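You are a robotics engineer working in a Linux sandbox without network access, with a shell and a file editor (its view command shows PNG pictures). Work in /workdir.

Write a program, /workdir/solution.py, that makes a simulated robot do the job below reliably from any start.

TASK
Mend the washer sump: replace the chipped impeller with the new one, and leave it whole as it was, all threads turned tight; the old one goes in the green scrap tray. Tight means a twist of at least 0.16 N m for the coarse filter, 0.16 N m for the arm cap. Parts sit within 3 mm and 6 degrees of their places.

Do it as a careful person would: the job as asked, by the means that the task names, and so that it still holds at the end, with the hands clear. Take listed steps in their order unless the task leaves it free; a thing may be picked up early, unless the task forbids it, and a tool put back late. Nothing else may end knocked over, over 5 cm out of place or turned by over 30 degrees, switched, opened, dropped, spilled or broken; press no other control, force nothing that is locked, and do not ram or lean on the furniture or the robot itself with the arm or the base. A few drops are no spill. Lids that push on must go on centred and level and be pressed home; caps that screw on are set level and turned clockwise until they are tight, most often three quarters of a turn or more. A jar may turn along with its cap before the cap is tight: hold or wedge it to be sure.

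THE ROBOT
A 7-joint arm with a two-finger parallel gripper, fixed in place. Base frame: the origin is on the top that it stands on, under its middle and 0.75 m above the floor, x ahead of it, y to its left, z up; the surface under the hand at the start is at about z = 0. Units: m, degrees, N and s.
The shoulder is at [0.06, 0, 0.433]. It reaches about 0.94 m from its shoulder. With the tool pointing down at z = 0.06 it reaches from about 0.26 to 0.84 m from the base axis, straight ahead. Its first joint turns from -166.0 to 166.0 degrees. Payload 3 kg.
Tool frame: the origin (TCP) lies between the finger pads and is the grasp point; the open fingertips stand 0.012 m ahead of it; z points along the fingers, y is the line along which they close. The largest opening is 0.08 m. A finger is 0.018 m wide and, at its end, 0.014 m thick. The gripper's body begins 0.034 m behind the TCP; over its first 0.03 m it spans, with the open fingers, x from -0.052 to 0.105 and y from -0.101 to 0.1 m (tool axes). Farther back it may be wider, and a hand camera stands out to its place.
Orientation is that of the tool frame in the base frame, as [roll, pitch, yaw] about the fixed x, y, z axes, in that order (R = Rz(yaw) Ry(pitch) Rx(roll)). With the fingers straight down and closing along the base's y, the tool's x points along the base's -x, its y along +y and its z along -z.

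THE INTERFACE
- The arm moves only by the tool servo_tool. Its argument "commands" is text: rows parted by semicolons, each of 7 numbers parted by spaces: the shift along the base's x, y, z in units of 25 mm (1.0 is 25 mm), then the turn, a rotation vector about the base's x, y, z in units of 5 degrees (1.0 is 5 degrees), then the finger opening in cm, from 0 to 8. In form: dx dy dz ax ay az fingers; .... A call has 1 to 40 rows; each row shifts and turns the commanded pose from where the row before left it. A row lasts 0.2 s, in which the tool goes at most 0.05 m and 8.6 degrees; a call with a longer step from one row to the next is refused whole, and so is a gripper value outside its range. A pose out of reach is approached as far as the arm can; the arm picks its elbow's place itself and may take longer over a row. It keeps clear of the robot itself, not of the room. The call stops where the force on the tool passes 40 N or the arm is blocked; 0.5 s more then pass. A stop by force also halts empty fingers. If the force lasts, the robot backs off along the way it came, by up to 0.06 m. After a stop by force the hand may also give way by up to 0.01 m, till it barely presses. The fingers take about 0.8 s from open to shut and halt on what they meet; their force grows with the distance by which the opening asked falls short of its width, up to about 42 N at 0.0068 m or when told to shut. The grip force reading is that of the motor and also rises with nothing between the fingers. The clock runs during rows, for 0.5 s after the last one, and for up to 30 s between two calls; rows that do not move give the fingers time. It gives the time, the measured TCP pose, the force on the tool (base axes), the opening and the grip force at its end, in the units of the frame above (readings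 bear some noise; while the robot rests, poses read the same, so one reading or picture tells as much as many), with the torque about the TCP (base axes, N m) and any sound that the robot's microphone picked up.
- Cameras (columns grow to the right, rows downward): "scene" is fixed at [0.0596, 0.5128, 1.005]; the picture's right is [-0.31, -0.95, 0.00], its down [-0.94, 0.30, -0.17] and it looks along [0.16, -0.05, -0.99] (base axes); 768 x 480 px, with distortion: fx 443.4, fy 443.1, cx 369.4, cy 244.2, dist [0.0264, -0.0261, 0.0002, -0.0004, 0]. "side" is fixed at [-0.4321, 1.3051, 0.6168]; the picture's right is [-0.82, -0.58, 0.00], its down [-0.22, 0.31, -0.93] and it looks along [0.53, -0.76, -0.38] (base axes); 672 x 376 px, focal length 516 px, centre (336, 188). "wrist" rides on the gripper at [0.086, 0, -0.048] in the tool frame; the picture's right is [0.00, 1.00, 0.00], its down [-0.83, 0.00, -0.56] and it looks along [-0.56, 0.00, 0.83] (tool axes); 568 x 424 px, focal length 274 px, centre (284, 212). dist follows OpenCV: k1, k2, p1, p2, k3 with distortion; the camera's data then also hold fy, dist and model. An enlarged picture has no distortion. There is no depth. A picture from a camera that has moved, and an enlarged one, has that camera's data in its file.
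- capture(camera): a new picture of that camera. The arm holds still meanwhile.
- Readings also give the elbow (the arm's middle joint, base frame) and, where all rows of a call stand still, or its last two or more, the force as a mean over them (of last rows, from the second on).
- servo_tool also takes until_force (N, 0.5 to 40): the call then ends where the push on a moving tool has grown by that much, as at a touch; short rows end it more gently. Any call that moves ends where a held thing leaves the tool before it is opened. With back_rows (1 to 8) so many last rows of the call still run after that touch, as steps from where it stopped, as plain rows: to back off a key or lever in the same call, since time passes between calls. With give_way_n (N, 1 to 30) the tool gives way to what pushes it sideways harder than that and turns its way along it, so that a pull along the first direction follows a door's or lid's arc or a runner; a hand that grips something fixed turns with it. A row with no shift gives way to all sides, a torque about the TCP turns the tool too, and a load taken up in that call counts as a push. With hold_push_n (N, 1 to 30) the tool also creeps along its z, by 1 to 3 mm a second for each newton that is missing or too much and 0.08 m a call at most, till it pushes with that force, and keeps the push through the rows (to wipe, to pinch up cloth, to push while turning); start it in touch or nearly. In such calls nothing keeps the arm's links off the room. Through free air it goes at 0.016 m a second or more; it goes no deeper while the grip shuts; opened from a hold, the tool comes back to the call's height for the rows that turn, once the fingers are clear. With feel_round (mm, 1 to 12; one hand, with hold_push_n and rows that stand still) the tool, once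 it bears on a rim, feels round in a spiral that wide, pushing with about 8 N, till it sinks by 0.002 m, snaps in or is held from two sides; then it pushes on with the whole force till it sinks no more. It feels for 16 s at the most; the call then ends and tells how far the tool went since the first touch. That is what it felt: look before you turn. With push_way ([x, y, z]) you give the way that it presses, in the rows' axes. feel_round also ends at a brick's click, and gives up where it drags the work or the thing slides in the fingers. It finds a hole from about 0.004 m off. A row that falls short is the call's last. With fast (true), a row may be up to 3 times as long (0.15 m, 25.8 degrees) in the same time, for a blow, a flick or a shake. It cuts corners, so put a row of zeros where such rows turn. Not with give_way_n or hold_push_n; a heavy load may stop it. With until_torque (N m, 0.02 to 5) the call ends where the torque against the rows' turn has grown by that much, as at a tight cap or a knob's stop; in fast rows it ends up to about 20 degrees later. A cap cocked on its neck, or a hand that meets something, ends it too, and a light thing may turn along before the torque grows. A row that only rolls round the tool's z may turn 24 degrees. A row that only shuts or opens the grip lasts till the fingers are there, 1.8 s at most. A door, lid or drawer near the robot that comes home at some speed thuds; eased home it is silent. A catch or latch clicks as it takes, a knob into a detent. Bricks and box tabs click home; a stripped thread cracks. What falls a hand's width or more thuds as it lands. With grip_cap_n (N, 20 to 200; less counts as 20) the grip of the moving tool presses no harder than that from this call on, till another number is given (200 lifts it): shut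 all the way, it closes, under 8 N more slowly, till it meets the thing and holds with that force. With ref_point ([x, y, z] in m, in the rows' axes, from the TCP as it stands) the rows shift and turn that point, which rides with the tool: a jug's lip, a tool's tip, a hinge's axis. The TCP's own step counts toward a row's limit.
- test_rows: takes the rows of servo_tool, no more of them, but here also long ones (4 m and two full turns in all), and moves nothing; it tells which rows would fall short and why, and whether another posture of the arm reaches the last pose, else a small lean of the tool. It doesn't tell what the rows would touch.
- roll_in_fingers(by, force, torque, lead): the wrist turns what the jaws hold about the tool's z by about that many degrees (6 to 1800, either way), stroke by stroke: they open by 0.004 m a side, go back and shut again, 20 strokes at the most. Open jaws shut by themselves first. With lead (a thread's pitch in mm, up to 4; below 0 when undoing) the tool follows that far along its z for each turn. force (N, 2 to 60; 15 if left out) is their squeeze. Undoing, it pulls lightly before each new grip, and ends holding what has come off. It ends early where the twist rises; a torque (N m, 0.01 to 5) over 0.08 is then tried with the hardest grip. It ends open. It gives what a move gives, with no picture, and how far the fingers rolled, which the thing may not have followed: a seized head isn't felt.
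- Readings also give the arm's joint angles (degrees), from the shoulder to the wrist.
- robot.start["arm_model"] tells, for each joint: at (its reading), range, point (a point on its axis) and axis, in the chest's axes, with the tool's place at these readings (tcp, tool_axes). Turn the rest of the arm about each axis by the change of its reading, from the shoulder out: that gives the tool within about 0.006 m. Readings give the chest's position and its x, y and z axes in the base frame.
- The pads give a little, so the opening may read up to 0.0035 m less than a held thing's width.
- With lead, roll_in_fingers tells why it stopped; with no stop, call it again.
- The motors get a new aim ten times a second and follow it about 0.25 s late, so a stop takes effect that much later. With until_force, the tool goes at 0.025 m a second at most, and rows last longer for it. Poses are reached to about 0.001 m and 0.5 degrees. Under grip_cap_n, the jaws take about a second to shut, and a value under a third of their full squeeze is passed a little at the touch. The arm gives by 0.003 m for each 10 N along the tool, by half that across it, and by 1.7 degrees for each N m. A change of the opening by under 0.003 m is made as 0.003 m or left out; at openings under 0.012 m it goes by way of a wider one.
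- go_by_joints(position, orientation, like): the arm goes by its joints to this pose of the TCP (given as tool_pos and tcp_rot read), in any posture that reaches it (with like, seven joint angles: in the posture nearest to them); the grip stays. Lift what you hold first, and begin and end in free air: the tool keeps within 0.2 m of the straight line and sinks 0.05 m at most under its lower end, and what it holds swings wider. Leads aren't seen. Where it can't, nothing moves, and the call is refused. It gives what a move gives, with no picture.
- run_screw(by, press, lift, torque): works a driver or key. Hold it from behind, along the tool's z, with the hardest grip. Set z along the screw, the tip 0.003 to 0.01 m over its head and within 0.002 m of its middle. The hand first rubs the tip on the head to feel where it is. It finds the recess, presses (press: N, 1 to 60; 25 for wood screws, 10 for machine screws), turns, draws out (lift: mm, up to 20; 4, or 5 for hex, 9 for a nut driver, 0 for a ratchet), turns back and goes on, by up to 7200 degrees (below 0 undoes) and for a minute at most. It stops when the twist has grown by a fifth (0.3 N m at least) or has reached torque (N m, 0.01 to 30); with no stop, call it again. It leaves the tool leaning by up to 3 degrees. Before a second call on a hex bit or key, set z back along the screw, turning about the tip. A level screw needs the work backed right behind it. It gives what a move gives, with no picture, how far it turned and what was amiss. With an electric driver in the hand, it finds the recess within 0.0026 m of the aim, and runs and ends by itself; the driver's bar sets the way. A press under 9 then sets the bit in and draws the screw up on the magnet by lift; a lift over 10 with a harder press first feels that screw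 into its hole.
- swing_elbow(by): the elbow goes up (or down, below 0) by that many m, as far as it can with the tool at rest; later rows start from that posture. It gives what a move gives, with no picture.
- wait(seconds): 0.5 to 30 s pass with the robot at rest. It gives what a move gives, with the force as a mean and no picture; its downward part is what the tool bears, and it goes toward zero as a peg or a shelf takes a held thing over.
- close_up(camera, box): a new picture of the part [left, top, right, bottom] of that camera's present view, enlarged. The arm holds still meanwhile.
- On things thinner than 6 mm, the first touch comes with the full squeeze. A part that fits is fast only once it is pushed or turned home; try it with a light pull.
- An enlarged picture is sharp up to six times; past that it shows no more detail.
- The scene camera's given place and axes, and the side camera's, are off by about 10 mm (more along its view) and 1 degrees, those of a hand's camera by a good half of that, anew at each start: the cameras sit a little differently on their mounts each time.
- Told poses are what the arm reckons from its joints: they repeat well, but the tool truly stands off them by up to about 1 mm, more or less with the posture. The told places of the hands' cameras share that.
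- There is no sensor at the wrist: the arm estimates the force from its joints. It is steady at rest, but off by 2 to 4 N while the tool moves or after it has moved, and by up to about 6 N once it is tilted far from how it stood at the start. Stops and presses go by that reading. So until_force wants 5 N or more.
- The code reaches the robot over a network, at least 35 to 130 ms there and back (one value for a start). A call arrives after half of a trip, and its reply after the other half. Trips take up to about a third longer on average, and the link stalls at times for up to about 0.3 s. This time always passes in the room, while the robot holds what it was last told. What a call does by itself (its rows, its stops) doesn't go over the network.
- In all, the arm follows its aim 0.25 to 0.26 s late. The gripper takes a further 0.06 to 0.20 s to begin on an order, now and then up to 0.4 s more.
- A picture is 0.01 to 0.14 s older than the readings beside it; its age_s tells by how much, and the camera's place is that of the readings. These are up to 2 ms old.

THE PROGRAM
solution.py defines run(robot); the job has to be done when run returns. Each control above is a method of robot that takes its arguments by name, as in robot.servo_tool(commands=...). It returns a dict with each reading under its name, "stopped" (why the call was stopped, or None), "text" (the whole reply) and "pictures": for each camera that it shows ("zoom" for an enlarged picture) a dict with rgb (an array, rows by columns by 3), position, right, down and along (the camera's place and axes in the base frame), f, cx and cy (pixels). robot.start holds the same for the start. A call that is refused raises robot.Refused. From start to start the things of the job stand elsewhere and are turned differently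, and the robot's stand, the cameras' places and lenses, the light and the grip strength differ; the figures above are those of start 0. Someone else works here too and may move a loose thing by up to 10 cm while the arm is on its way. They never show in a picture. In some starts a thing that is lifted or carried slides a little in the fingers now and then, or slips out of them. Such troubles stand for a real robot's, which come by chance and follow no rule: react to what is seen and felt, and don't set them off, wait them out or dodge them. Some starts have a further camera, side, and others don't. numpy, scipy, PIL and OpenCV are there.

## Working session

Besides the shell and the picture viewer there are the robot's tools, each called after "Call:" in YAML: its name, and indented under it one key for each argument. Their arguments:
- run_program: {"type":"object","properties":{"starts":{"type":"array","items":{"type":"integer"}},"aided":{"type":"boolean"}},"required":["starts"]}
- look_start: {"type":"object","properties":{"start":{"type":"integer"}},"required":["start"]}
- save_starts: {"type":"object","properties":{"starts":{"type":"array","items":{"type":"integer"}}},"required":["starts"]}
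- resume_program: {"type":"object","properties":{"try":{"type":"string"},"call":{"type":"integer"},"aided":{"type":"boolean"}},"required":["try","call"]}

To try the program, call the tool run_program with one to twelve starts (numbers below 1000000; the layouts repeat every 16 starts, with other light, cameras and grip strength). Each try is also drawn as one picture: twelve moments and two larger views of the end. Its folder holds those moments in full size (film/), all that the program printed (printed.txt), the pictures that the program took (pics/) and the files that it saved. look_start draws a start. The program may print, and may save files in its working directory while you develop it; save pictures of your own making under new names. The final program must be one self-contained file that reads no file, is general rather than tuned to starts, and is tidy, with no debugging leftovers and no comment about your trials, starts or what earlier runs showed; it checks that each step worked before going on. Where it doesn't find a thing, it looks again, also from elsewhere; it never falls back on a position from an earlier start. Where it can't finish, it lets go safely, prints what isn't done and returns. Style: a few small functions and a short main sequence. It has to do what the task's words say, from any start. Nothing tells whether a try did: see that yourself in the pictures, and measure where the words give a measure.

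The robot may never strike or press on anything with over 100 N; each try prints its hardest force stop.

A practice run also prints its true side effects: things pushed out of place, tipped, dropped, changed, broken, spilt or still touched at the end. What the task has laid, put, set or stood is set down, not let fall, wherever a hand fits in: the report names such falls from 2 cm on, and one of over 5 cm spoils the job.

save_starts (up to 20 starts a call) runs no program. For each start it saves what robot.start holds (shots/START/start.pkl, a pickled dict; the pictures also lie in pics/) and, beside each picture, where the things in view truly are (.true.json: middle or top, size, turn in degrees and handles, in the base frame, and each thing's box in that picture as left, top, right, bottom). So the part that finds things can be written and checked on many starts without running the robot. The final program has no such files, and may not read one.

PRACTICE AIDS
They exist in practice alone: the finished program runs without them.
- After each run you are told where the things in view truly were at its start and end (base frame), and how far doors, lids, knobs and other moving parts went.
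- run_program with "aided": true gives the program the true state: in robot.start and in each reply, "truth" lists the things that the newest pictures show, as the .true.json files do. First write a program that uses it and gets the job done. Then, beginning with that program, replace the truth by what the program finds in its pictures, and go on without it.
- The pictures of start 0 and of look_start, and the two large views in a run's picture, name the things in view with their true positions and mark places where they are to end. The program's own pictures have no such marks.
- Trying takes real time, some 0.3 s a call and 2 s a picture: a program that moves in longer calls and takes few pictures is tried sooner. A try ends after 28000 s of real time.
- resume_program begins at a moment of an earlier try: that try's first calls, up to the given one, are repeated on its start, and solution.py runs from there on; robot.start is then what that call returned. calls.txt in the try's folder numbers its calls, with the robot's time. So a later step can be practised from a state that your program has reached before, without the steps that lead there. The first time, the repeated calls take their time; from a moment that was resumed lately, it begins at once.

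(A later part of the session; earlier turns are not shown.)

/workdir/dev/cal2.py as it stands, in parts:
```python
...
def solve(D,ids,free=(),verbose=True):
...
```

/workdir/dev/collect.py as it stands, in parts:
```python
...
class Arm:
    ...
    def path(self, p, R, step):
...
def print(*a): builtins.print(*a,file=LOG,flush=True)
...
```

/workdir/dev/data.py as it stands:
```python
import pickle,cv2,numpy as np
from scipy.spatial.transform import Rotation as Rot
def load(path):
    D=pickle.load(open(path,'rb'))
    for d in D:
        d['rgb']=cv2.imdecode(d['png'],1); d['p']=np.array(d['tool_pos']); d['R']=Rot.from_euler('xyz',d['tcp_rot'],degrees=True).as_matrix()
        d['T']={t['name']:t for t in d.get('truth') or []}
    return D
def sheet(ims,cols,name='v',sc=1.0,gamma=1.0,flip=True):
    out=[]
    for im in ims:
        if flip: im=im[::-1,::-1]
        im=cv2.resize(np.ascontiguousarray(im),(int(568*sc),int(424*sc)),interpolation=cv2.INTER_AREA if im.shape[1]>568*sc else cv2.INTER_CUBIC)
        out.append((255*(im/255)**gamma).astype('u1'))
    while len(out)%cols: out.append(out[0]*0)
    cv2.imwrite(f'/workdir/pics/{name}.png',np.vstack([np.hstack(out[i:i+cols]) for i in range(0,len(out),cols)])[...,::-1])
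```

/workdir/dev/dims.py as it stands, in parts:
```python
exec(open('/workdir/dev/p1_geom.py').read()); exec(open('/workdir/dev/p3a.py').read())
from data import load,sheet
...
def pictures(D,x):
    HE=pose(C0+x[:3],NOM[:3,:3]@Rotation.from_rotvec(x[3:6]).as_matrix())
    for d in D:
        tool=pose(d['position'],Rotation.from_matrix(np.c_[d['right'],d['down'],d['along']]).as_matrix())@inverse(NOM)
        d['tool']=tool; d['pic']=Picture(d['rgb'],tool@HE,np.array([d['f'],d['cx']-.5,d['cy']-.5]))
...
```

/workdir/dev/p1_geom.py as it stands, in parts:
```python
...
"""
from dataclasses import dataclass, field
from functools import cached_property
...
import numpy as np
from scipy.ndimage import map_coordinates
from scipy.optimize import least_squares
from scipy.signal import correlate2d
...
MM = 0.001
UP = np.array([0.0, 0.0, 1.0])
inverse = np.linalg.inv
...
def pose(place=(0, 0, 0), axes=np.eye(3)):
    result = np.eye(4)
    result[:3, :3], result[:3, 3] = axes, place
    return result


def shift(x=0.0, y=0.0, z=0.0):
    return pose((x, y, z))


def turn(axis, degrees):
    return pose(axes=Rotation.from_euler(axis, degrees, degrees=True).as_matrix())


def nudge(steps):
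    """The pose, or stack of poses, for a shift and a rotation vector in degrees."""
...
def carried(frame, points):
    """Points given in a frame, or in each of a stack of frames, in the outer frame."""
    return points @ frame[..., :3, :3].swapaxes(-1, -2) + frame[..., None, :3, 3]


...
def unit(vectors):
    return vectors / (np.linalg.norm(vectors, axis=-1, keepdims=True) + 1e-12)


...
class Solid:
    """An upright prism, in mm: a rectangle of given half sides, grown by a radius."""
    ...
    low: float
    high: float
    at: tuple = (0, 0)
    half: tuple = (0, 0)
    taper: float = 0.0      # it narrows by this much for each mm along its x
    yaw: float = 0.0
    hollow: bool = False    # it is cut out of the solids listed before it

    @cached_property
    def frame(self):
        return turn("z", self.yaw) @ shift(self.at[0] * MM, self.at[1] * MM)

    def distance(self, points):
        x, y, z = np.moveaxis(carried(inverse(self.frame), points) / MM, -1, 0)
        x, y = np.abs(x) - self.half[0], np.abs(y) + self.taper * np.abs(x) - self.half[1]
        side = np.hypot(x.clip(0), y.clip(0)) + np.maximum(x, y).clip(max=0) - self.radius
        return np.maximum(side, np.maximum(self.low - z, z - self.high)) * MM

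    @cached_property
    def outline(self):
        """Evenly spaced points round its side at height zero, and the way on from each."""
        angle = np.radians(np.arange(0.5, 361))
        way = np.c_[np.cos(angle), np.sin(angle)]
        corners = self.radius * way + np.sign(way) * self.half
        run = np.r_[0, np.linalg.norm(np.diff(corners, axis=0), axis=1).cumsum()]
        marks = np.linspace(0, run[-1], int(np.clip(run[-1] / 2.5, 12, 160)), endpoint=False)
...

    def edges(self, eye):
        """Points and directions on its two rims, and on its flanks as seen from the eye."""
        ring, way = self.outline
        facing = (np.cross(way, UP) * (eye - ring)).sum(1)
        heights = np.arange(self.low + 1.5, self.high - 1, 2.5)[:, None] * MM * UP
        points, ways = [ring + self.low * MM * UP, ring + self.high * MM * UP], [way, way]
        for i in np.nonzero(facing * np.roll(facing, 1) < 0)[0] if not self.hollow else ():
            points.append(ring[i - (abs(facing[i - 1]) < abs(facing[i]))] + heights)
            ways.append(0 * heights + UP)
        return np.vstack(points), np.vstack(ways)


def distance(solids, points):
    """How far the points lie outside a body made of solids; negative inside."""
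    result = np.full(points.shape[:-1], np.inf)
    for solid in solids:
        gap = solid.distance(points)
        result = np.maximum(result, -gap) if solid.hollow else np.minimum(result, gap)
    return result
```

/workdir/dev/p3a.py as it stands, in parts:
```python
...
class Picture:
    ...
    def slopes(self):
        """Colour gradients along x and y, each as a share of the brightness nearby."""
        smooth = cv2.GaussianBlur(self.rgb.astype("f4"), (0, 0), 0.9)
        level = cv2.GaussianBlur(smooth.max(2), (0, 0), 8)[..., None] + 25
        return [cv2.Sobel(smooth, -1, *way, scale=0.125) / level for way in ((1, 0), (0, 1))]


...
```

View /workdir/pics/v.png

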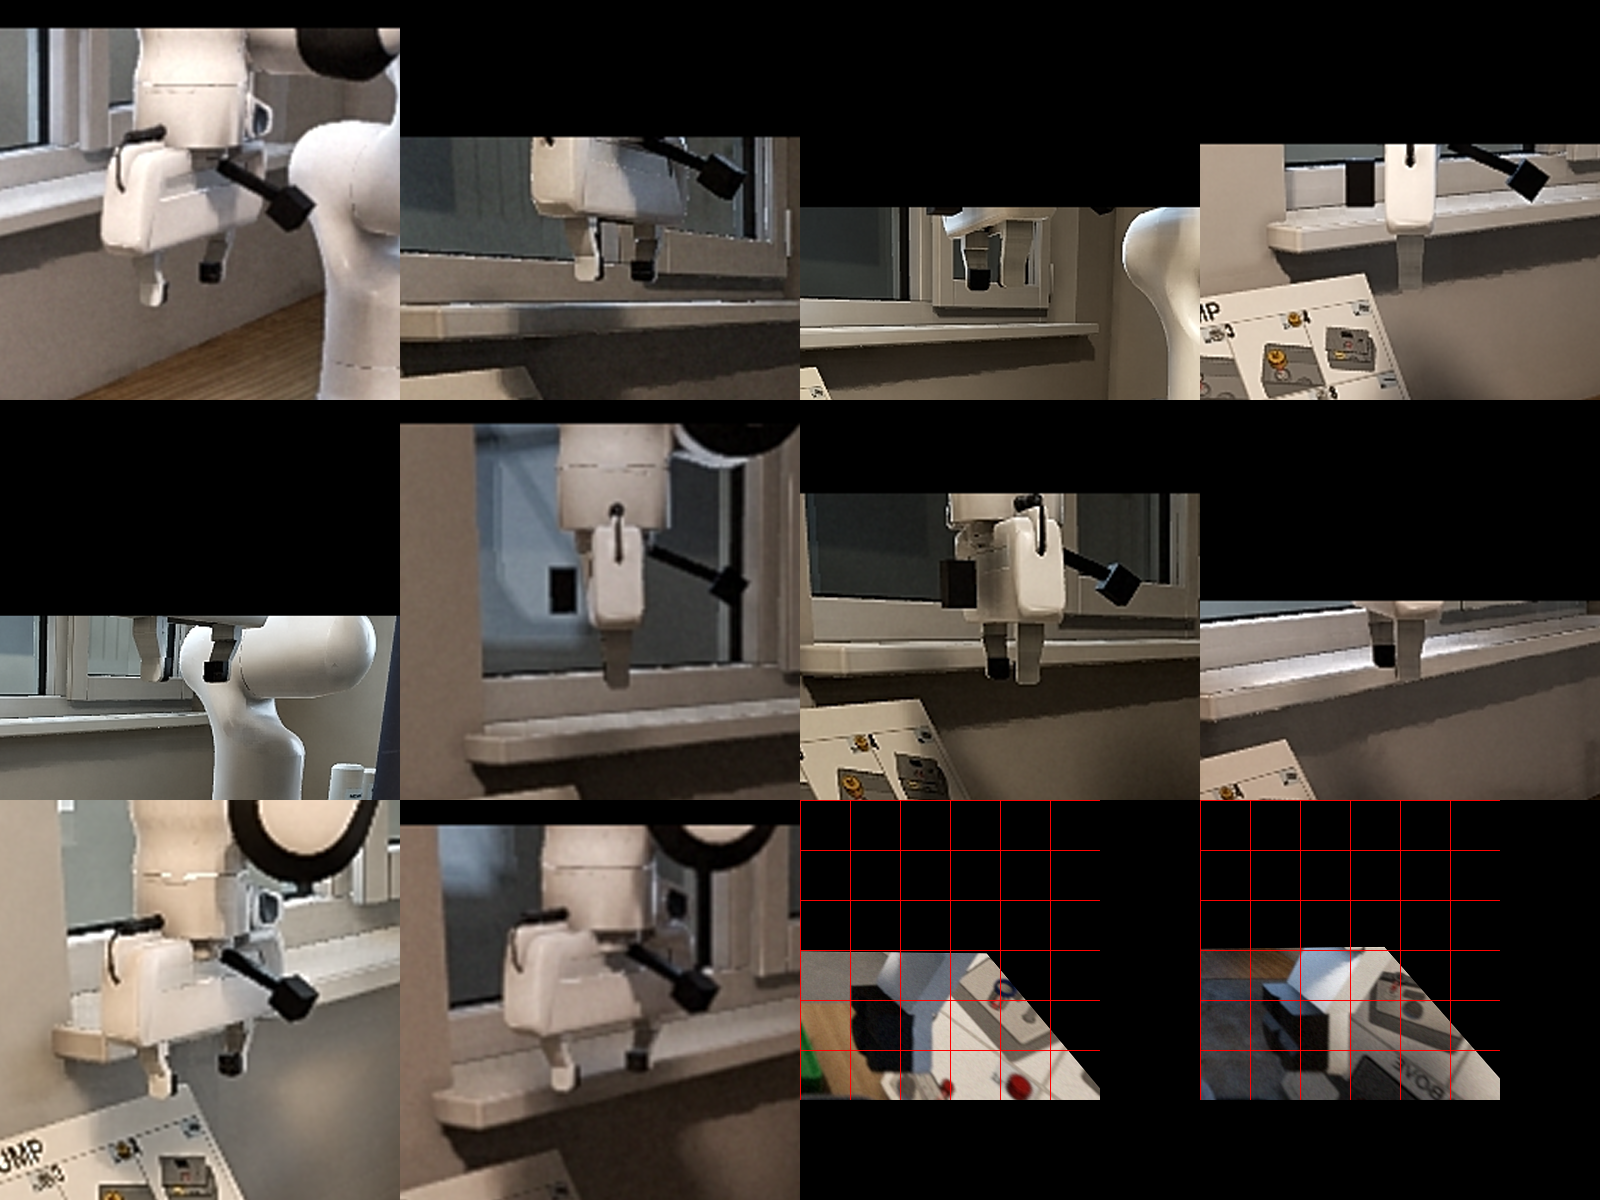

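```bash
cd /workdir/dev
cat >> p1_geom.py <<'E'


@dataclass(eq=False)
class Thing:
    name: str
    solids: list            # the first one is its most striking patch of colour
    colour: tuple = None
    symmetry: int = 0       # how often in a turn it looks the same; 0 if it is round
    frame: np.ndarray = None

    def at(self, frame):
        return replace(self, frame=frame)

    def distance(self, points):
        """How far points of the base frame lie outside it; negative inside."""
        local = carried(inverse(self.frame), points)
        result = np.full(points.shape[:-1], np.inf)
        for solid in self.solids:
            gap = solid.distance(local)
            result = np.maximum(result, -gap) if solid.hollow else np.minimum(result, gap)
        return result

    def skin(self):
        return carried(self.frame, np.vstack([s.skin for s in self.solids if not s.hollow]))

    def middle(self):
        patch = self.solids[0]
        return self.frame @ shift(z=(patch.low + patch.high) / 2 * MM)
E
python - <<'E'
s=open('/workdir/dev/p1_geom.py').read()
a=s.index('def distance(solids, points)'); b=s.index('@dataclass(eq=False)')
s=s[:a]+s[b:]
s=s.replace("from dataclasses import dataclass, field","from dataclasses import dataclass, replace").replace("from scipy.ndimage import map_coordinates\n","")
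s=s.replace('''    def edges(self, eye):''','''    @cached_property
    def skin(self):
        """Points on its two rims and all over its underside."""
        ring = self.outline[0]
        xs, ys = (np.arange(low, high, 6 * MM) for low, high in zip(ring.min(0)[:2], ring.max(0)))
        floor = np.array(list(product(xs, ys, [self.low * MM])))
        floor = floor[self.distance(floor) < 0.01 * MM]
        return np.vstack([ring + self.low * MM * UP, ring + self.high * MM * UP, floor])

    def edges(self, eye):''')
s=s.replace('''        facing = (np.cross(way, UP) * (eye - ring)).sum(1)
        heights = np.arange(self.low + 1.5, self.high - 1, 2.5)[:, None] * MM * UP
        points, ways = [ring + self.low * MM * UP, ring + self.high * MM * UP], [way, way]
        for i in np.nonzero(facing * np.roll(facing, 1) < 0)[0] if not self.hollow else ():
''','''        rims = [ring + self.low * MM * UP, ring + self.high * MM * UP]
        if self.hollow:
            return rims[int(eye[2] > self.low * MM)], way
        facing = (np.cross(way, UP) * (eye - ring)).sum(1)
        heights = np.arange(self.low + 1.5, self.high - 1, 2.5)[:, None] * MM * UP
        points, ways = rims, [way, way]
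        for i in np.nonzero(facing * np.roll(facing, 1) < 0)[0]:
''')
open('/workdir/dev/p1_geom.py','w').write(s)
E
cat > p2_things.py <<'E'


# ---------------------------------------------------------------- the things of the job

@dataclass(eq=False)
class Part(Thing):
    """Its origin is under its foot. In the sump's frame x runs to the post and y to the leaflet."""
    seat: tuple = None      # mm, in the sump's frame
    hold: tuple = None      # mm, the point that the fingers take
    width: float = 0.0      # mm between the fingers there
    swing: float = -90.0    # where the tool's x points when it is held,
    lean: float = 0.0       # and how far the tool leans
    entry: float = 0.0      # mm above its seat at which it first meets the sump
    pitch: float = 0.0      # mm for each turn of its thread
    turns: int = 0
    rest: tuple = None      # mm, where it waits, from the robot's shoulder along the sump's axes

    def grip(self):
        return shift(*np.multiply(self.hold, MM)) @ downward(self.swing, self.lean)


def downward(yaw, lean=0.0):
    return turn("z", yaw) @ turn("x", 180) @ turn("y", lean)


def box(low, high, half, at=(0, 0), **more):
    return Solid(0.01, low, high, at, half, **more)


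def bore(radius, low, high, at=(0, 0)):
    return Solid(radius, low, high, at, hollow=True)


POST, SOCKET, WELL = (76, 0), (4, -36), (-72, 0)
JETS = [bore(2, 12.5, 13.5, (side * (45 + 27 * i), side * 3 * (-1) ** i)) for i in range(4) for side in (1, -1)]
IMPELLER = [Solid(20, 0, 2.4), Solid(7.5, 2.4, 23.8)] + [box(2.4, 11.4, (19.5, 1.2), yaw=a) for a in (0, 60, 120)]
WHITE, BLACK = (235, 232, 228), (25, 25, 25)


def kit():
    """The parts in the order in which they come off, then the new impeller."""
    return [
        Part("arm cap", [Solid(15.75, 0.3, 16.7), bore(9.5, 0.3, 13)], (200, 40, 40),
             seat=(*POST, 116), hold=(0, 0, 14), width=32, entry=12, pitch=3, turns=3, rest=(-670, 0)),
        Part("spray arm", [Solid(23.9, 0.5, 16.7), Solid(8, 1.5, 13.5, half=(138.5, 8.5), taper=0.04),
                           bore(9.6, 0.5, 16.7)] + JETS, (170, 170, 170), symmetry=2,
             seat=(*POST, 98), hold=(0, 0, 15), width=48, swing=0, entry=30, rest=(-550, -110)),
        Part("bearing ring", [Solid(19, 0.3, 26), bore(10.2, 0.3, 26)], WHITE,
             seat=(*POST, 72), hold=(0, 0, 23), width=38, entry=56, rest=(-590, 0)),
        Part("coarse filter", [Solid(25.5, 57.8, 70.3), Solid(20.2, 2.2, 57.8), bore(16.7, 5, 70.3)], BLACK,
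             seat=(*SOCKET, 24), hold=(0, 0, 72), width=52, entry=58, pitch=4, turns=1, rest=(-510, 0)),
        Part("fine filter", [Solid(29, 48.6, 56.8), Solid(24.2, 1.5, 48.6), bore(20.9, 3, 56.8)], (35, 75, 175),
             seat=(*SOCKET, 24), hold=(0, 0, 61), width=58, entry=48, rest=(-430, 0)),
        Part("flat sieve", [box(0, 4, (118.7, 79)), bore(24.5, 0, 4, SOCKET), bore(14.5, 0, 4, POST),
                            Solid(2, 4, 23.5, (0, 25), (27.5, 5))], symmetry=1,
             seat=(0, 0, 68), hold=(0, 25, 21), width=14, swing=0, entry=60),
        Part("pump cover", [Solid(29.45, 0.3, 23), Solid(10, 23, 37.5), bore(26.3, 0.3, 20)], (215, 175, 45),
             seat=(*WELL, 26), hold=(0, 0, 36.5), width=20, entry=9, rest=(-350, 0)),
        Part("chipped impeller", IMPELLER, (135, 85, 45), symmetry=6,
             seat=(*WELL, 20), hold=(0, 0, 26.5), width=15, entry=18),
        Part("new impeller", IMPELLER, WHITE, symmetry=6,
             seat=(*WELL, 20), hold=(0, 0, 26.5), width=15, entry=18)]


SUMP = Thing("sump", [
    Solid(12, 12, 75, half=(112.6, 72.3)), Solid(8, 20, 75, half=(112.8, 72.7), hollow=True),
    box(64, 68.2, (111.5, 5), (0, 75)), box(64, 68.2, (111.5, 5), (0, -75)),
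    Solid(25.9, 20, 33.2, WELL), bore(22.3, 20, 33.2, WELL), Solid(3, 20, 37, WELL),
    Solid(28.6, 20, 30.5, SOCKET), bore(24.9, 20, 30.5, SOCKET),
    Solid(13.9, 20, 70.3, POST), Solid(9.15, 70.3, 126.4, POST)], symmetry=1)
TRAY = Thing("scrap tray", [Solid(12, 0, 22, half=(43, 33)), Solid(9, 4, 22, half=(43, 33), hollow=True)],
             (45, 125, 55), symmetry=2)
BOARD = Thing("board", [box(0, 12, (380, 260), (0, 70))])
LEAFLET = Thing("leaflet", [box(12, 56 + 44 * i, (210, 97 - 11 * i), (0, 227 + 11 * i)) for i in range(6)])
STAND = Thing("robot's stand", [box(0, 100, (185, 200), (-15, 0))], frame=np.eye(4))


def hand(frame, opening):
    """The fingers, and behind them the gripper's body, its camera and the wrist."""
    half = opening / MM / 2
    fingers = [box(low, high, (9, reach), (0, side * (half + start + reach)))
               for side in (1, -1) for low, high, start, reach in ((-12, 12, 0, 7), (-34, -12, 3, 12))]
    body = [box(-115, -34, (23, 101)), box(-90, -45, (13, 30), (-42, 0)), box(-95, -51, (18, 20), (88, 0)),
            Solid(55, -230, -110)]
    return Thing("hand", fingers + body, frame=frame)
E
cat > p3_sight.py <<'E'


# ---------------------------------------------------------------- pictures

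RAY_STEPS = (np.geomspace(0.7, 150, 56) + np.arange(56)) * MM
TRIALS = np.vstack([np.zeros(6), np.random.default_rng(0).uniform(-1, 1, (700, 6))])


def blur(layers, size):
    return cv2.GaussianBlur(layers.astype("f4"), (0, 0), size)


def read(layers, pixels):
    """The values of a picture's layers at rows of pixels, also between whole ones."""
    return cv2.remap(layers, pixels.astype("f4"), None, cv2.INTER_LINEAR)


def peaks(layer, span):
    """Rows and columns of the local maxima, the highest first."""
    rows, columns = np.nonzero((layer == cv2.dilate(layer, np.ones((span, span))))[1:-1, 1:-1])
    order = np.argsort(-layer[rows + 1, columns + 1])
    return rows[order] + 1, columns[order] + 1


@dataclass
class Picture:
    rgb: np.ndarray
    camera: np.ndarray      # its pose: x to the right, y down, z along the view
    lens: np.ndarray        # f, cx, cy

    @classmethod
    def of(cls, data):
        axes = Rotation.from_matrix(np.c_[data["right"], data["down"], data["along"]]).as_matrix()
        lens = np.array([data["f"], data["cx"] - 0.5, data["cy"] - 0.5])
        return cls(np.asarray(data["rgb"]), pose(data["position"], axes), lens)

    def project(self, points):
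        local = carried(inverse(self.camera), points)
        return self.lens[0] * local[..., :2] / local[..., 2:].clip(0.01) + self.lens[1:]

    def shows(self, pixels):
        return ((pixels > 2) & (pixels < np.array(self.rgb.shape[1::-1]) - 3)).all(-1)

    def unlike(self, colour):
        """How far each pixel is from a colour; brightness counts less than hue."""
        gap = np.log(self.rgb.astype("f4") + 20) - np.log(np.float32(colour) + 20)
        return np.linalg.norm(gap - 0.6 * gap.mean(2, keepdims=True), axis=2)

    @cached_property
    def slopes(self):
        """Colour gradients along x and y, each as a share of the brightness nearby."""
        smooth = blur(self.rgb, 0.9)
        level = blur(smooth.max(2), 8)[..., None] + 25
        return [cv2.Sobel(smooth, -1, *way, scale=0.125) / level for way in ((1, 0), (0, 1))]

    @cached_property
    def grain(self):
        """The direction of the edges, as a vector at twice its angle, from blurred to sharp."""
        gx, gy = self.slopes
        vectors = np.dstack([(gx * gx - gy * gy).sum(2), (2 * gx * gy).sum(2)])
        vectors /= (gx * gx + gy * gy).sum(2, keepdims=True) + 0.035 ** 2
        return [blur(vectors, size) - 0.8 * blur(vectors, 3 + 2 * size) for size in (3, 1.5, 0.7)]


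# ---------------------------------------------------------------- fitting outlines

def in_sight(picture, points, things):
    """Which points are in the picture and not behind any of the things."""
    toward = picture.camera[:3, 3] - points
    reach = np.minimum(RAY_STEPS, np.linalg.norm(toward, axis=1, keepdims=True) - 0.03)
    rays = points[:, None] + unit(toward)[:, None] * reach[..., None]
    clear = picture.shows(picture.project(points))
    for thing in things:
        skin = thing.skin()
        near = ((rays > skin.min(0)) & (rays < skin.max(0))).all(2) & clear[:, None]
        clear[np.nonzero(near)[0][thing.distance(rays[near]) < -0.15 * MM]] = False
    return clear


def seen_edges(picture, thing, others):
    """The edge points of a thing that the picture should show, and their normals in it."""
    eye = (inverse(thing.frame) @ picture.camera)[:3, 3]
    points, ways = map(np.vstack, zip(*(solid.edges(eye) for solid in thing.solids)))
    points, ways = carried(thing.frame, points), ways @ thing.frame[:3, :3].T
    keep = np.abs(thing.distance(points)) < 0.3 * MM
    keep[keep] = in_sight(picture, points[keep], [thing] + others)
    along = unit(picture.project(points + ways * MM) - picture.project(points))
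    return points[keep], along[keep, ::-1] * [1, -1]


def nearest_edges(picture, pixels, normals, reach):
    """How far beside these pixels the picture's own edges lie, and how clear they are."""
    steps = np.arange(-reach - 0.5, reach + 0.6, 0.5)
    gx, gy = (read(layer, pixels[:, None] + normals[:, None] * steps[:, None]) for layer in picture.slopes)
    nx, ny = normals.T[:, :, None, None]
    across = np.linalg.norm(gx * nx + gy * ny, axis=2) - 0.5 * np.linalg.norm(gx * ny - gy * nx, axis=2)
    left, mid, right = across[:, :-2], across[:, 1:-1], across[:, 2:]
    merit = (mid >= left) * (mid > right) * np.sqrt(mid.clip(0)) / (1 + (steps[1:-1] / reach) ** 2)
    at = np.arange(len(pixels)), merit.argmax(1)
    bend = np.maximum(2 * mid[at] - left[at] - right[at], 1e-6)
    offset = steps[1:-1][at[1]] + (0.25 * (right[at] - left[at]) / bend).clip(-0.5, 0.5)
    strength = mid[at] * (merit[at] > 0)
    return offset, strength / (strength + 0.03)


def moved(about, steps):
    """Small motions, each a shift in mm and a turn in degrees, along and about a frame's axes."""
    return about @ nudge(steps * np.array([MM, MM, MM, 1, 1, 1])) @ inverse(about)


def slide_onto(picture, thing, others, spread, about):
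    """Try many poses within the spread; gives how well the best one fits, and the thing there."""
    points, normals = seen_edges(picture, thing, others)
    if len(points) < 20:
        return 0.0, thing
    every = len(points) // 150 + 1
    points, (nx, ny) = points[::every], normals[::every].T
    best = np.zeros(6)
    for share, grain in zip((1, 0.4, 0.15), picture.grain):
        steps = best + share * TRIALS * spread
        found = read(grain, picture.project(carried(moved(about, steps), points)))
        scores = found[..., 0] @ (nx * nx - ny * ny) + found[..., 1] @ (2 * nx * ny)
        best = steps[scores.argmax()]
    return scores.max() / len(points), thing.at(moved(about, best) @ thing.frame)


def pull_onto(picture, thing, others, spread, about):
    """Least squares on the edges; gives the share of them that the picture bears out, and the thing."""
    start, total = thing.frame, np.zeros(6)
    for reach in (4, 3, 2, 2, 2):
        points, normals = seen_edges(picture, thing, others)
        if len(points) < 20:
            return 0.0, thing
        pixels = picture.project(points)
        offset, clear = nearest_edges(picture, pixels, normals, reach)
        slope = ((picture.project(carried(moved(about, 0.1 * np.eye(6)), points)) - pixels) * normals).sum(2).T / 0.1
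        step, prior = np.zeros(6), np.diag(1 / np.square(np.maximum(spread, 1e-3)))
        for _ in range(4):
            weight = clear ** 2 / (1 + ((offset - slope @ step) / (0.3 * reach)) ** 2)
            step = np.linalg.solve(slope.T * weight @ slope + prior, slope.T * weight @ offset - prior @ total)
        total += step
        thing = thing.at(moved(about, total) @ start)
    return np.mean(clear * np.exp(-(offset - slope @ step) ** 2 / 1.5)), thing


def fit(picture, thing, others, spread, about=None):
    """The thing's pose near its supposed one, and how well the picture bears that out."""
    about = shift(*thing.middle()[:3, 3]) if about is None else about
    thing = slide_onto(picture, thing, others, np.array(spread), about)[1]
    return pull_onto(picture, thing, others, np.array(spread), about)
E
cat > lib.py <<'E'
import os
for _f in ('p1_geom','p2_things','p3_sight','p3b_find','p4_room','p5_arm','p6_job'):
    if os.path.exists(f'/workdir/dev/{_f}.py'): exec(compile(open(f'/workdir/dev/{_f}.py').read(),f'/workdir/dev/{_f}.py','exec'))
from data import load,sheet
import time
np.set_printoptions(suppress=True,linewidth=200)
NOM=pose([0.086,0,-0.048],Rotation.from_matrix(np.c_[[0,1,0],[-0.8273,0,-0.5616],[-0.5616,0,0.8273]]).as_matrix())
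def attach(D,x):
    for d in D:
        p=Picture.of(d); d['tool']=p.camera@inverse(NOM); p.camera=d['tool']@pose(NOM[:3,3]+x[:3],NOM[:3,:3]@Rotation.from_rotvec(x[3:6]).as_matrix()); d['pic']=p
def draw(pic,thing,others=(),sc=2,gamma=.7,im=None,col=(0,255,0)):
    if im is None: im=cv2.resize((255*(pic.rgb/255)**gamma).astype('u1'),None,fx=sc,fy=sc,interpolation=cv2.INTER_CUBIC)
    for x,y in pic.project(seen_edges(pic,thing,list(others))[0]): cv2.circle(im,(int(((x+.5)*sc-.5)*8),int(((y+.5)*sc-.5)*8)),11,col,-1,cv2.LINE_AA,3)
    return im
def truthpose(t): return shift(*t['centre'])@turn('z',t['yaw'])@shift(z=-t['size'][2]/2)
def six(T): return np.round(np.r_[T[:3,3]/MM,Rotation.from_matrix(T[:3,:3]).as_rotvec(degrees=True)],1)
E
cat > t1.py <<'E'
from lib import *
D=load('../runs/018_start3/data.pkl'); attach(D,np.load('cal3.npy')); K={p.name:p for p in kit()}
rng=np.random.default_rng(1); ims=[]
for i,d in enumerate(D):
    kind,_,name=d['tag'].partition(' ')
    if d['zoom'] or kind not in('parked','held') or name=='flat sieve' or name not in d['T']: continue
    T=truthpose(d['T'][name]); H=hand(d['tool'],d['width']); out=[]; t=time.time(); p=K[name]
    for k in range(3):
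        if kind=='parked':
            g=shift(*rng.uniform(-1,1,3)*[.008,.008,.002])@T; q,f=fit(d['pic'],p.at(g),[H],(10,10,2,0,0,4 if p.symmetry else 0))
            e=six(shift(*-T[:3,3])@f.frame@pose(axes=T[:3,:3].T))
        else:
            g=shift(*d['tool'][:3,:3]@(rng.uniform(-1,1,3)*[.005,.0005,.005]))@T; q,f=fit(d['pic'],p.at(g),[H],(7,1.5,7,.5,3,2 if p.symmetry else 0),d['tool'])
            e=six(inverse(d['tool'])@shift(*d['tool'][:3,3]-T[:3,3])@f.frame@pose(axes=T[:3,:3].T@d['tool'][:3,:3]))
        out.append(f'{q:.2f} {e}')
    print(i,d['tag'],*out,f'{(time.time()-t)/3:.2f}s')
    if kind=='held': ims.append(draw(d['pic'],f,[H]))
sheet(ims,4,sc=.8)
E
python t1.py
```

```text
10 held arm cap 0.60 [-0.9  0.9 -0.9 -0.1 -1.5 -0. ] 0.60 [-0.9  0.9 -0.9 -0.1 -1.5 -0. ] 0.60 [-0.9  0.9 -0.9  0.2 -1.5 -0. ] 0.04s
11 parked arm cap 0.73 [-0.2 -0.8  0.3 -0.   0.   0. ] 0.73 [-0.2 -1.   0.  -0.  -0.   0. ] 0.73 [-0.2 -0.9  0.2 -0.   0.   0. ] 0.04s
13 parked arm cap 0.72 [-0.1 -0.   1.9 -0.  -0.   0. ] 0.72 [-0.1 -0.   1.9 -0.  -0.   0. ] 0.72 [-0.  -0.1  1.7 -0.  -0.   0. ] 0.03s
15 parked arm cap 0.70 [ 0.5  0.  -0.3  0.   0.   0. ] 0.70 [ 0.4  0.  -0.2  0.   0.   0. ] 0.70 [ 0.5  0.  -0.3  0.   0.   0. ] 0.03s
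23 held spray arm 0.55 [-1.6 -0.7 -0.8 -0.  -0.8  0.1] 0.54 [-1.2 -0.7 -1.   0.  -0.7 -0.2] 0.54 [-1.2 -0.7 -1.   0.  -0.7 -0.2] 0.07s
24 parked spray arm 0.59 [ 0.2  0.6  1.   0.  -0.  -0. ] 0.59 [ 0.2  0.6  1.   0.  -0.  -0. ] 0.59 [ 0.2  0.6  1.   0.  -0.  -0. ] 0.07s
26 parked spray arm 0.68 [ 0.4  0.6  0.9  0.   0.  -0. ] 0.68 [ 0.4  0.6  0.9  0.   0.  -0. ] 0.68 [ 0.4  0.6  0.9  0.   0.  -0. ] 0.07s
28 parked spray arm 0.59 [ 0.4  0.6  0.7  0.  -0.  -0. ] 0.59 [ 0.4  0.6  0.8  0.  -0.  -0. ] 0.59 [ 0.4  0.6  0.8  0.  -0.  -0. ] 0.07s
33 held bearing ring 0.67 [ 0.5  0.5 -1.1  0.  -0.  -0. ] 0.67 [ 0.5  0.6 -1.1 -0.1 -0.   0. ] 0.67 [ 0.5  0.5 -1.1 -0.  -0.   0. ] 0.04s
34 parked bearing ring 0.73 [ 0.2  1.1  1.8 -0.  -0.  -0. ] 0.73 [ 0.3  1.2  1.9 -0.  -0.  -0. ] 0.73 [ 0.3  1.2  1.8 -0.  -0.  -0. ] 0.04s
36 parked bearing ring 0.71 [-0.3  1.1  2.3 -0.  -0.   0. ] 0.71 [-0.3  1.1  2.2 -0.  -0.   0. ] 0.72 [-0.3  1.1  2.3 -0.  -0.   0. ] 0.04s
38 parked bearing ring 0.61 [ 0.2  0.6  1.9  0.   0.  -0. ] 0.61 [ 0.2  0.6  1.9  0.   0.  -0. ] 0.61 [ 0.2  0.6  1.8  0.   0.  -0. ] 0.04s
46 held coarse filter 0.54 [-0.3 -0.1 -0.4  0.3  0.7  0. ] 0.54 [-0.3 -0.1 -0.4  0.2  0.7  0. ] 0.53 [-0.6 -0.2 -0.3  0.3 -0.3  0. ] 0.06s
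47 parked coarse filter 0.71 [ 0.1 -0.1  0.4  0.   0.   0. ] 0.70 [ 0.1 -0.1  0.4  0.   0.   0. ] 0.70 [ 0.1 -0.1  0.4  0.   0.   0. ] 0.05s
49 parked coarse filter 0.60 [ 0.5 -0.1 -0.5 -0.   0.   0. ] 0.60 [ 0.5 -0.1 -0.5 -0.   0.   0. ] 0.60 [ 0.5 -0.1 -0.5 -0.   0.   0. ] 0.05s
51 parked coarse filter 0.61 [ 1.   0.6 -0.8  0.   0.  -0. ] 0.61 [ 1.   0.6 -0.8  0.   0.  -0. ] 0.61 [ 1.   0.6 -0.8  0.   0.  -0. ] 0.05s
56 held fine filter 0.58 [ 0.3 -0.6 -1.5  0.3 -0.2  0. ] 0.58 [ 0.3 -0.6 -1.5  0.2 -0.2  0. ] 0.58 [ 0.3 -0.6 -1.5  0.3 -0.2  0. ] 0.06s
57 parked fine filter 0.59 [ 0.4 -0.   2.4 -0.  -0.  -0. ] 0.59 [ 0.4 -0.   2.3 -0.  -0.  -0. ] 0.59 [ 0.4 -0.   2.3 -0.  -0.  -0. ] 0.05s
59 parked fine filter 0.61 [-0.1  0.1  2.6 -0.   0.   0. ] 0.61 [-0.1  0.1  2.6 -0.   0.   0. ] 0.61 [-0.1  0.1  2.5 -0.   0.   0. ] 0.05s
61 parked fine filter 0.55 [ 0.7 -0.4  0.9 -0.   0.  -0. ] 0.56 [ 0.9 -0.4  0.6 -0.   0.  -0. ] 0.55 [ 0.8 -0.4  0.8 -0.   0.  -0. ] 0.05s
76 held pump cover 0.60 [-0.3  0.1 -1.2  0.3  0.1 -0. ] 0.60 [-0.3  0.1 -1.2  0.2  0.1 -0. ] 0.60 [-0.3  0.1 -1.1  0.3  0.2  0. ] 0.06s
77 parked pump cover 0.69 [ 0.4  0.1  1.3 -0.   0.  -0. ] 0.69 [ 0.4  0.   1.3 -0.   0.  -0. ] 0.69 [ 0.4  0.1  1.3 -0.   0.  -0. ] 0.04s
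79 parked pump cover 0.70 [ 0.   0.1  1.6 -0.  -0.  -0. ] 0.70 [ 0.   0.1  1.7 -0.  -0.  -0. ] 0.70 [ 0.   0.1  1.7 -0.  -0.  -0. ] 0.04s
81 parked pump cover 0.62 [ 0.2 -0.3  1.5  0.  -0.  -0. ] 0.62 [ 0.2 -0.3  1.5  0.  -0.  -0. ] 0.62 [ 0.2 -0.3  1.5  0.  -0.  -0. ] 0.04s
86 held chipped impeller 0.51 [ 0.1  0.5 -1.7 -0.3 -1.3  0.3] 0.50 [ 0.1  0.5 -1.6  0.2 -1.3 -0.2] 0.51 [ 0.1  0.5 -1.7  0.1 -1.7  0.2] 0.06s
87 parked chipped impeller 0.55 [-0.4 -0.4 -0.3 -0.  -0.   0.1] 0.55 [-0.4 -0.4 -0.3 -0.  -0.  -0.1] 0.55 [-0.4 -0.2 -0.1 -0.  -0.   0.1] 0.05s
89 parked chipped impeller 0.51 [-0.2 -0.1  0.6 -0.  -0.   0. ] 0.51 [-0.  -0.3  0.2 -0.  -0.   0. ] 0.51 [ 0.1 -0.4 -0.1 -0.  -0.   0.1] 0.05s
91 parked chipped impeller 0.45 [ 0.2 -0.   0.5  0.   0.  -0.4] 0.45 [ 0.1 -0.1  0.6  0.   0.  -0.4] 0.45 [ 0.3 -0.   0.3  0.   0.  -0.3] 0.05s
105 parked new impeller 0.59 [ 0.3  0.8  1.4 -0.  -0.   0.5] 0.59 [ 0.3  0.8  1.3 -0.  -0.   0.5] 0.59 [ 0.3  0.9  1.4 -0.  -0.   0.5] 0.05s
107 parked new impeller 0.62 [-0.1  0.6  1.8 -0.  -0.   0.8] 0.62 [ 0.   0.5  1.5 -0.  -0.   0.9] 0.62 [-0.2  0.7  2.2 -0.  -0.   0.9] 0.05s
109 parked new impeller 0.53 [ 0.1  0.4  1.5 -0.  -0.   0.5] 0.53 [-0.2  0.4  2.  -0.  -0.   0.7] 0.53 [ 0.1  0.4  1.6 -0.  -0.   0.6] 0.05s
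111 held new impeller 0.57 [ 1.  -0.1 -2.5 -0.2 -1.  -0.3] 0.58 [ 1.  -0.1 -2.6  0.1 -1.1 -0.4] 0.58 [ 1.2 -0.1 -2.5  0.1 -0.5 -0.5] 0.06s
113 held pump cover 0.62 [ 0.4  0.1 -1.3  0.   0.4  0. ] 0.63 [ 0.4  0.  -1.3  0.2  0.4 -0. ] 0.61 [ 0.4  0.1 -1.3 -0.   0.4  0. ] 0.06s
117 held fine filter 0.53 [ 0.4 -0.2 -1.4  0.  -0.2  0. ] 0.53 [ 0.4 -0.2 -1.4  0.  -0.2 -0. ] 0.53 [ 0.4 -0.2 -1.4  0.  -0.2  0. ] 0.06s
119 held coarse filter 0.47 [-3.7 -0.5  0.7  0.4 -1.8 -0. ] 0.47 [-2.9 -0.2  0.5  0.2 -1.4 -0. ] 0.47 [-3.  -0.4  0.5  0.4 -1.4  0. ] 0.05s
121 held bearing ring 0.59 [ 0.1 -0.1 -1.  -0.  -0.1 -0. ] 0.59 [ 0.1 -0.2 -1.   0.  -0.1 -0. ] 0.59 [ 0.2 -0.2 -1.1  0.1 -0.   0. ] 0.05s
123 held spray arm 0.55 [-0.8 -0.6 -0.8 -0.4 -0.6 -0.2] 0.56 [-0.8 -0.6 -0.8 -0.1 -0.6 -0.2] 0.56 [-0.8 -0.6 -0.8 -0.2 -0.6 -0.2] 0.07s
125 held arm cap 0.63 [-0.8 -0.  -0.6  0.2 -1.5 -0. ] 0.61 [-1.2  0.1 -0.4 -0.1 -1.6 -0. ] 0.60 [-1.1  0.1 -0.5  0.1 -1.6 -0. ] 0.04s
```

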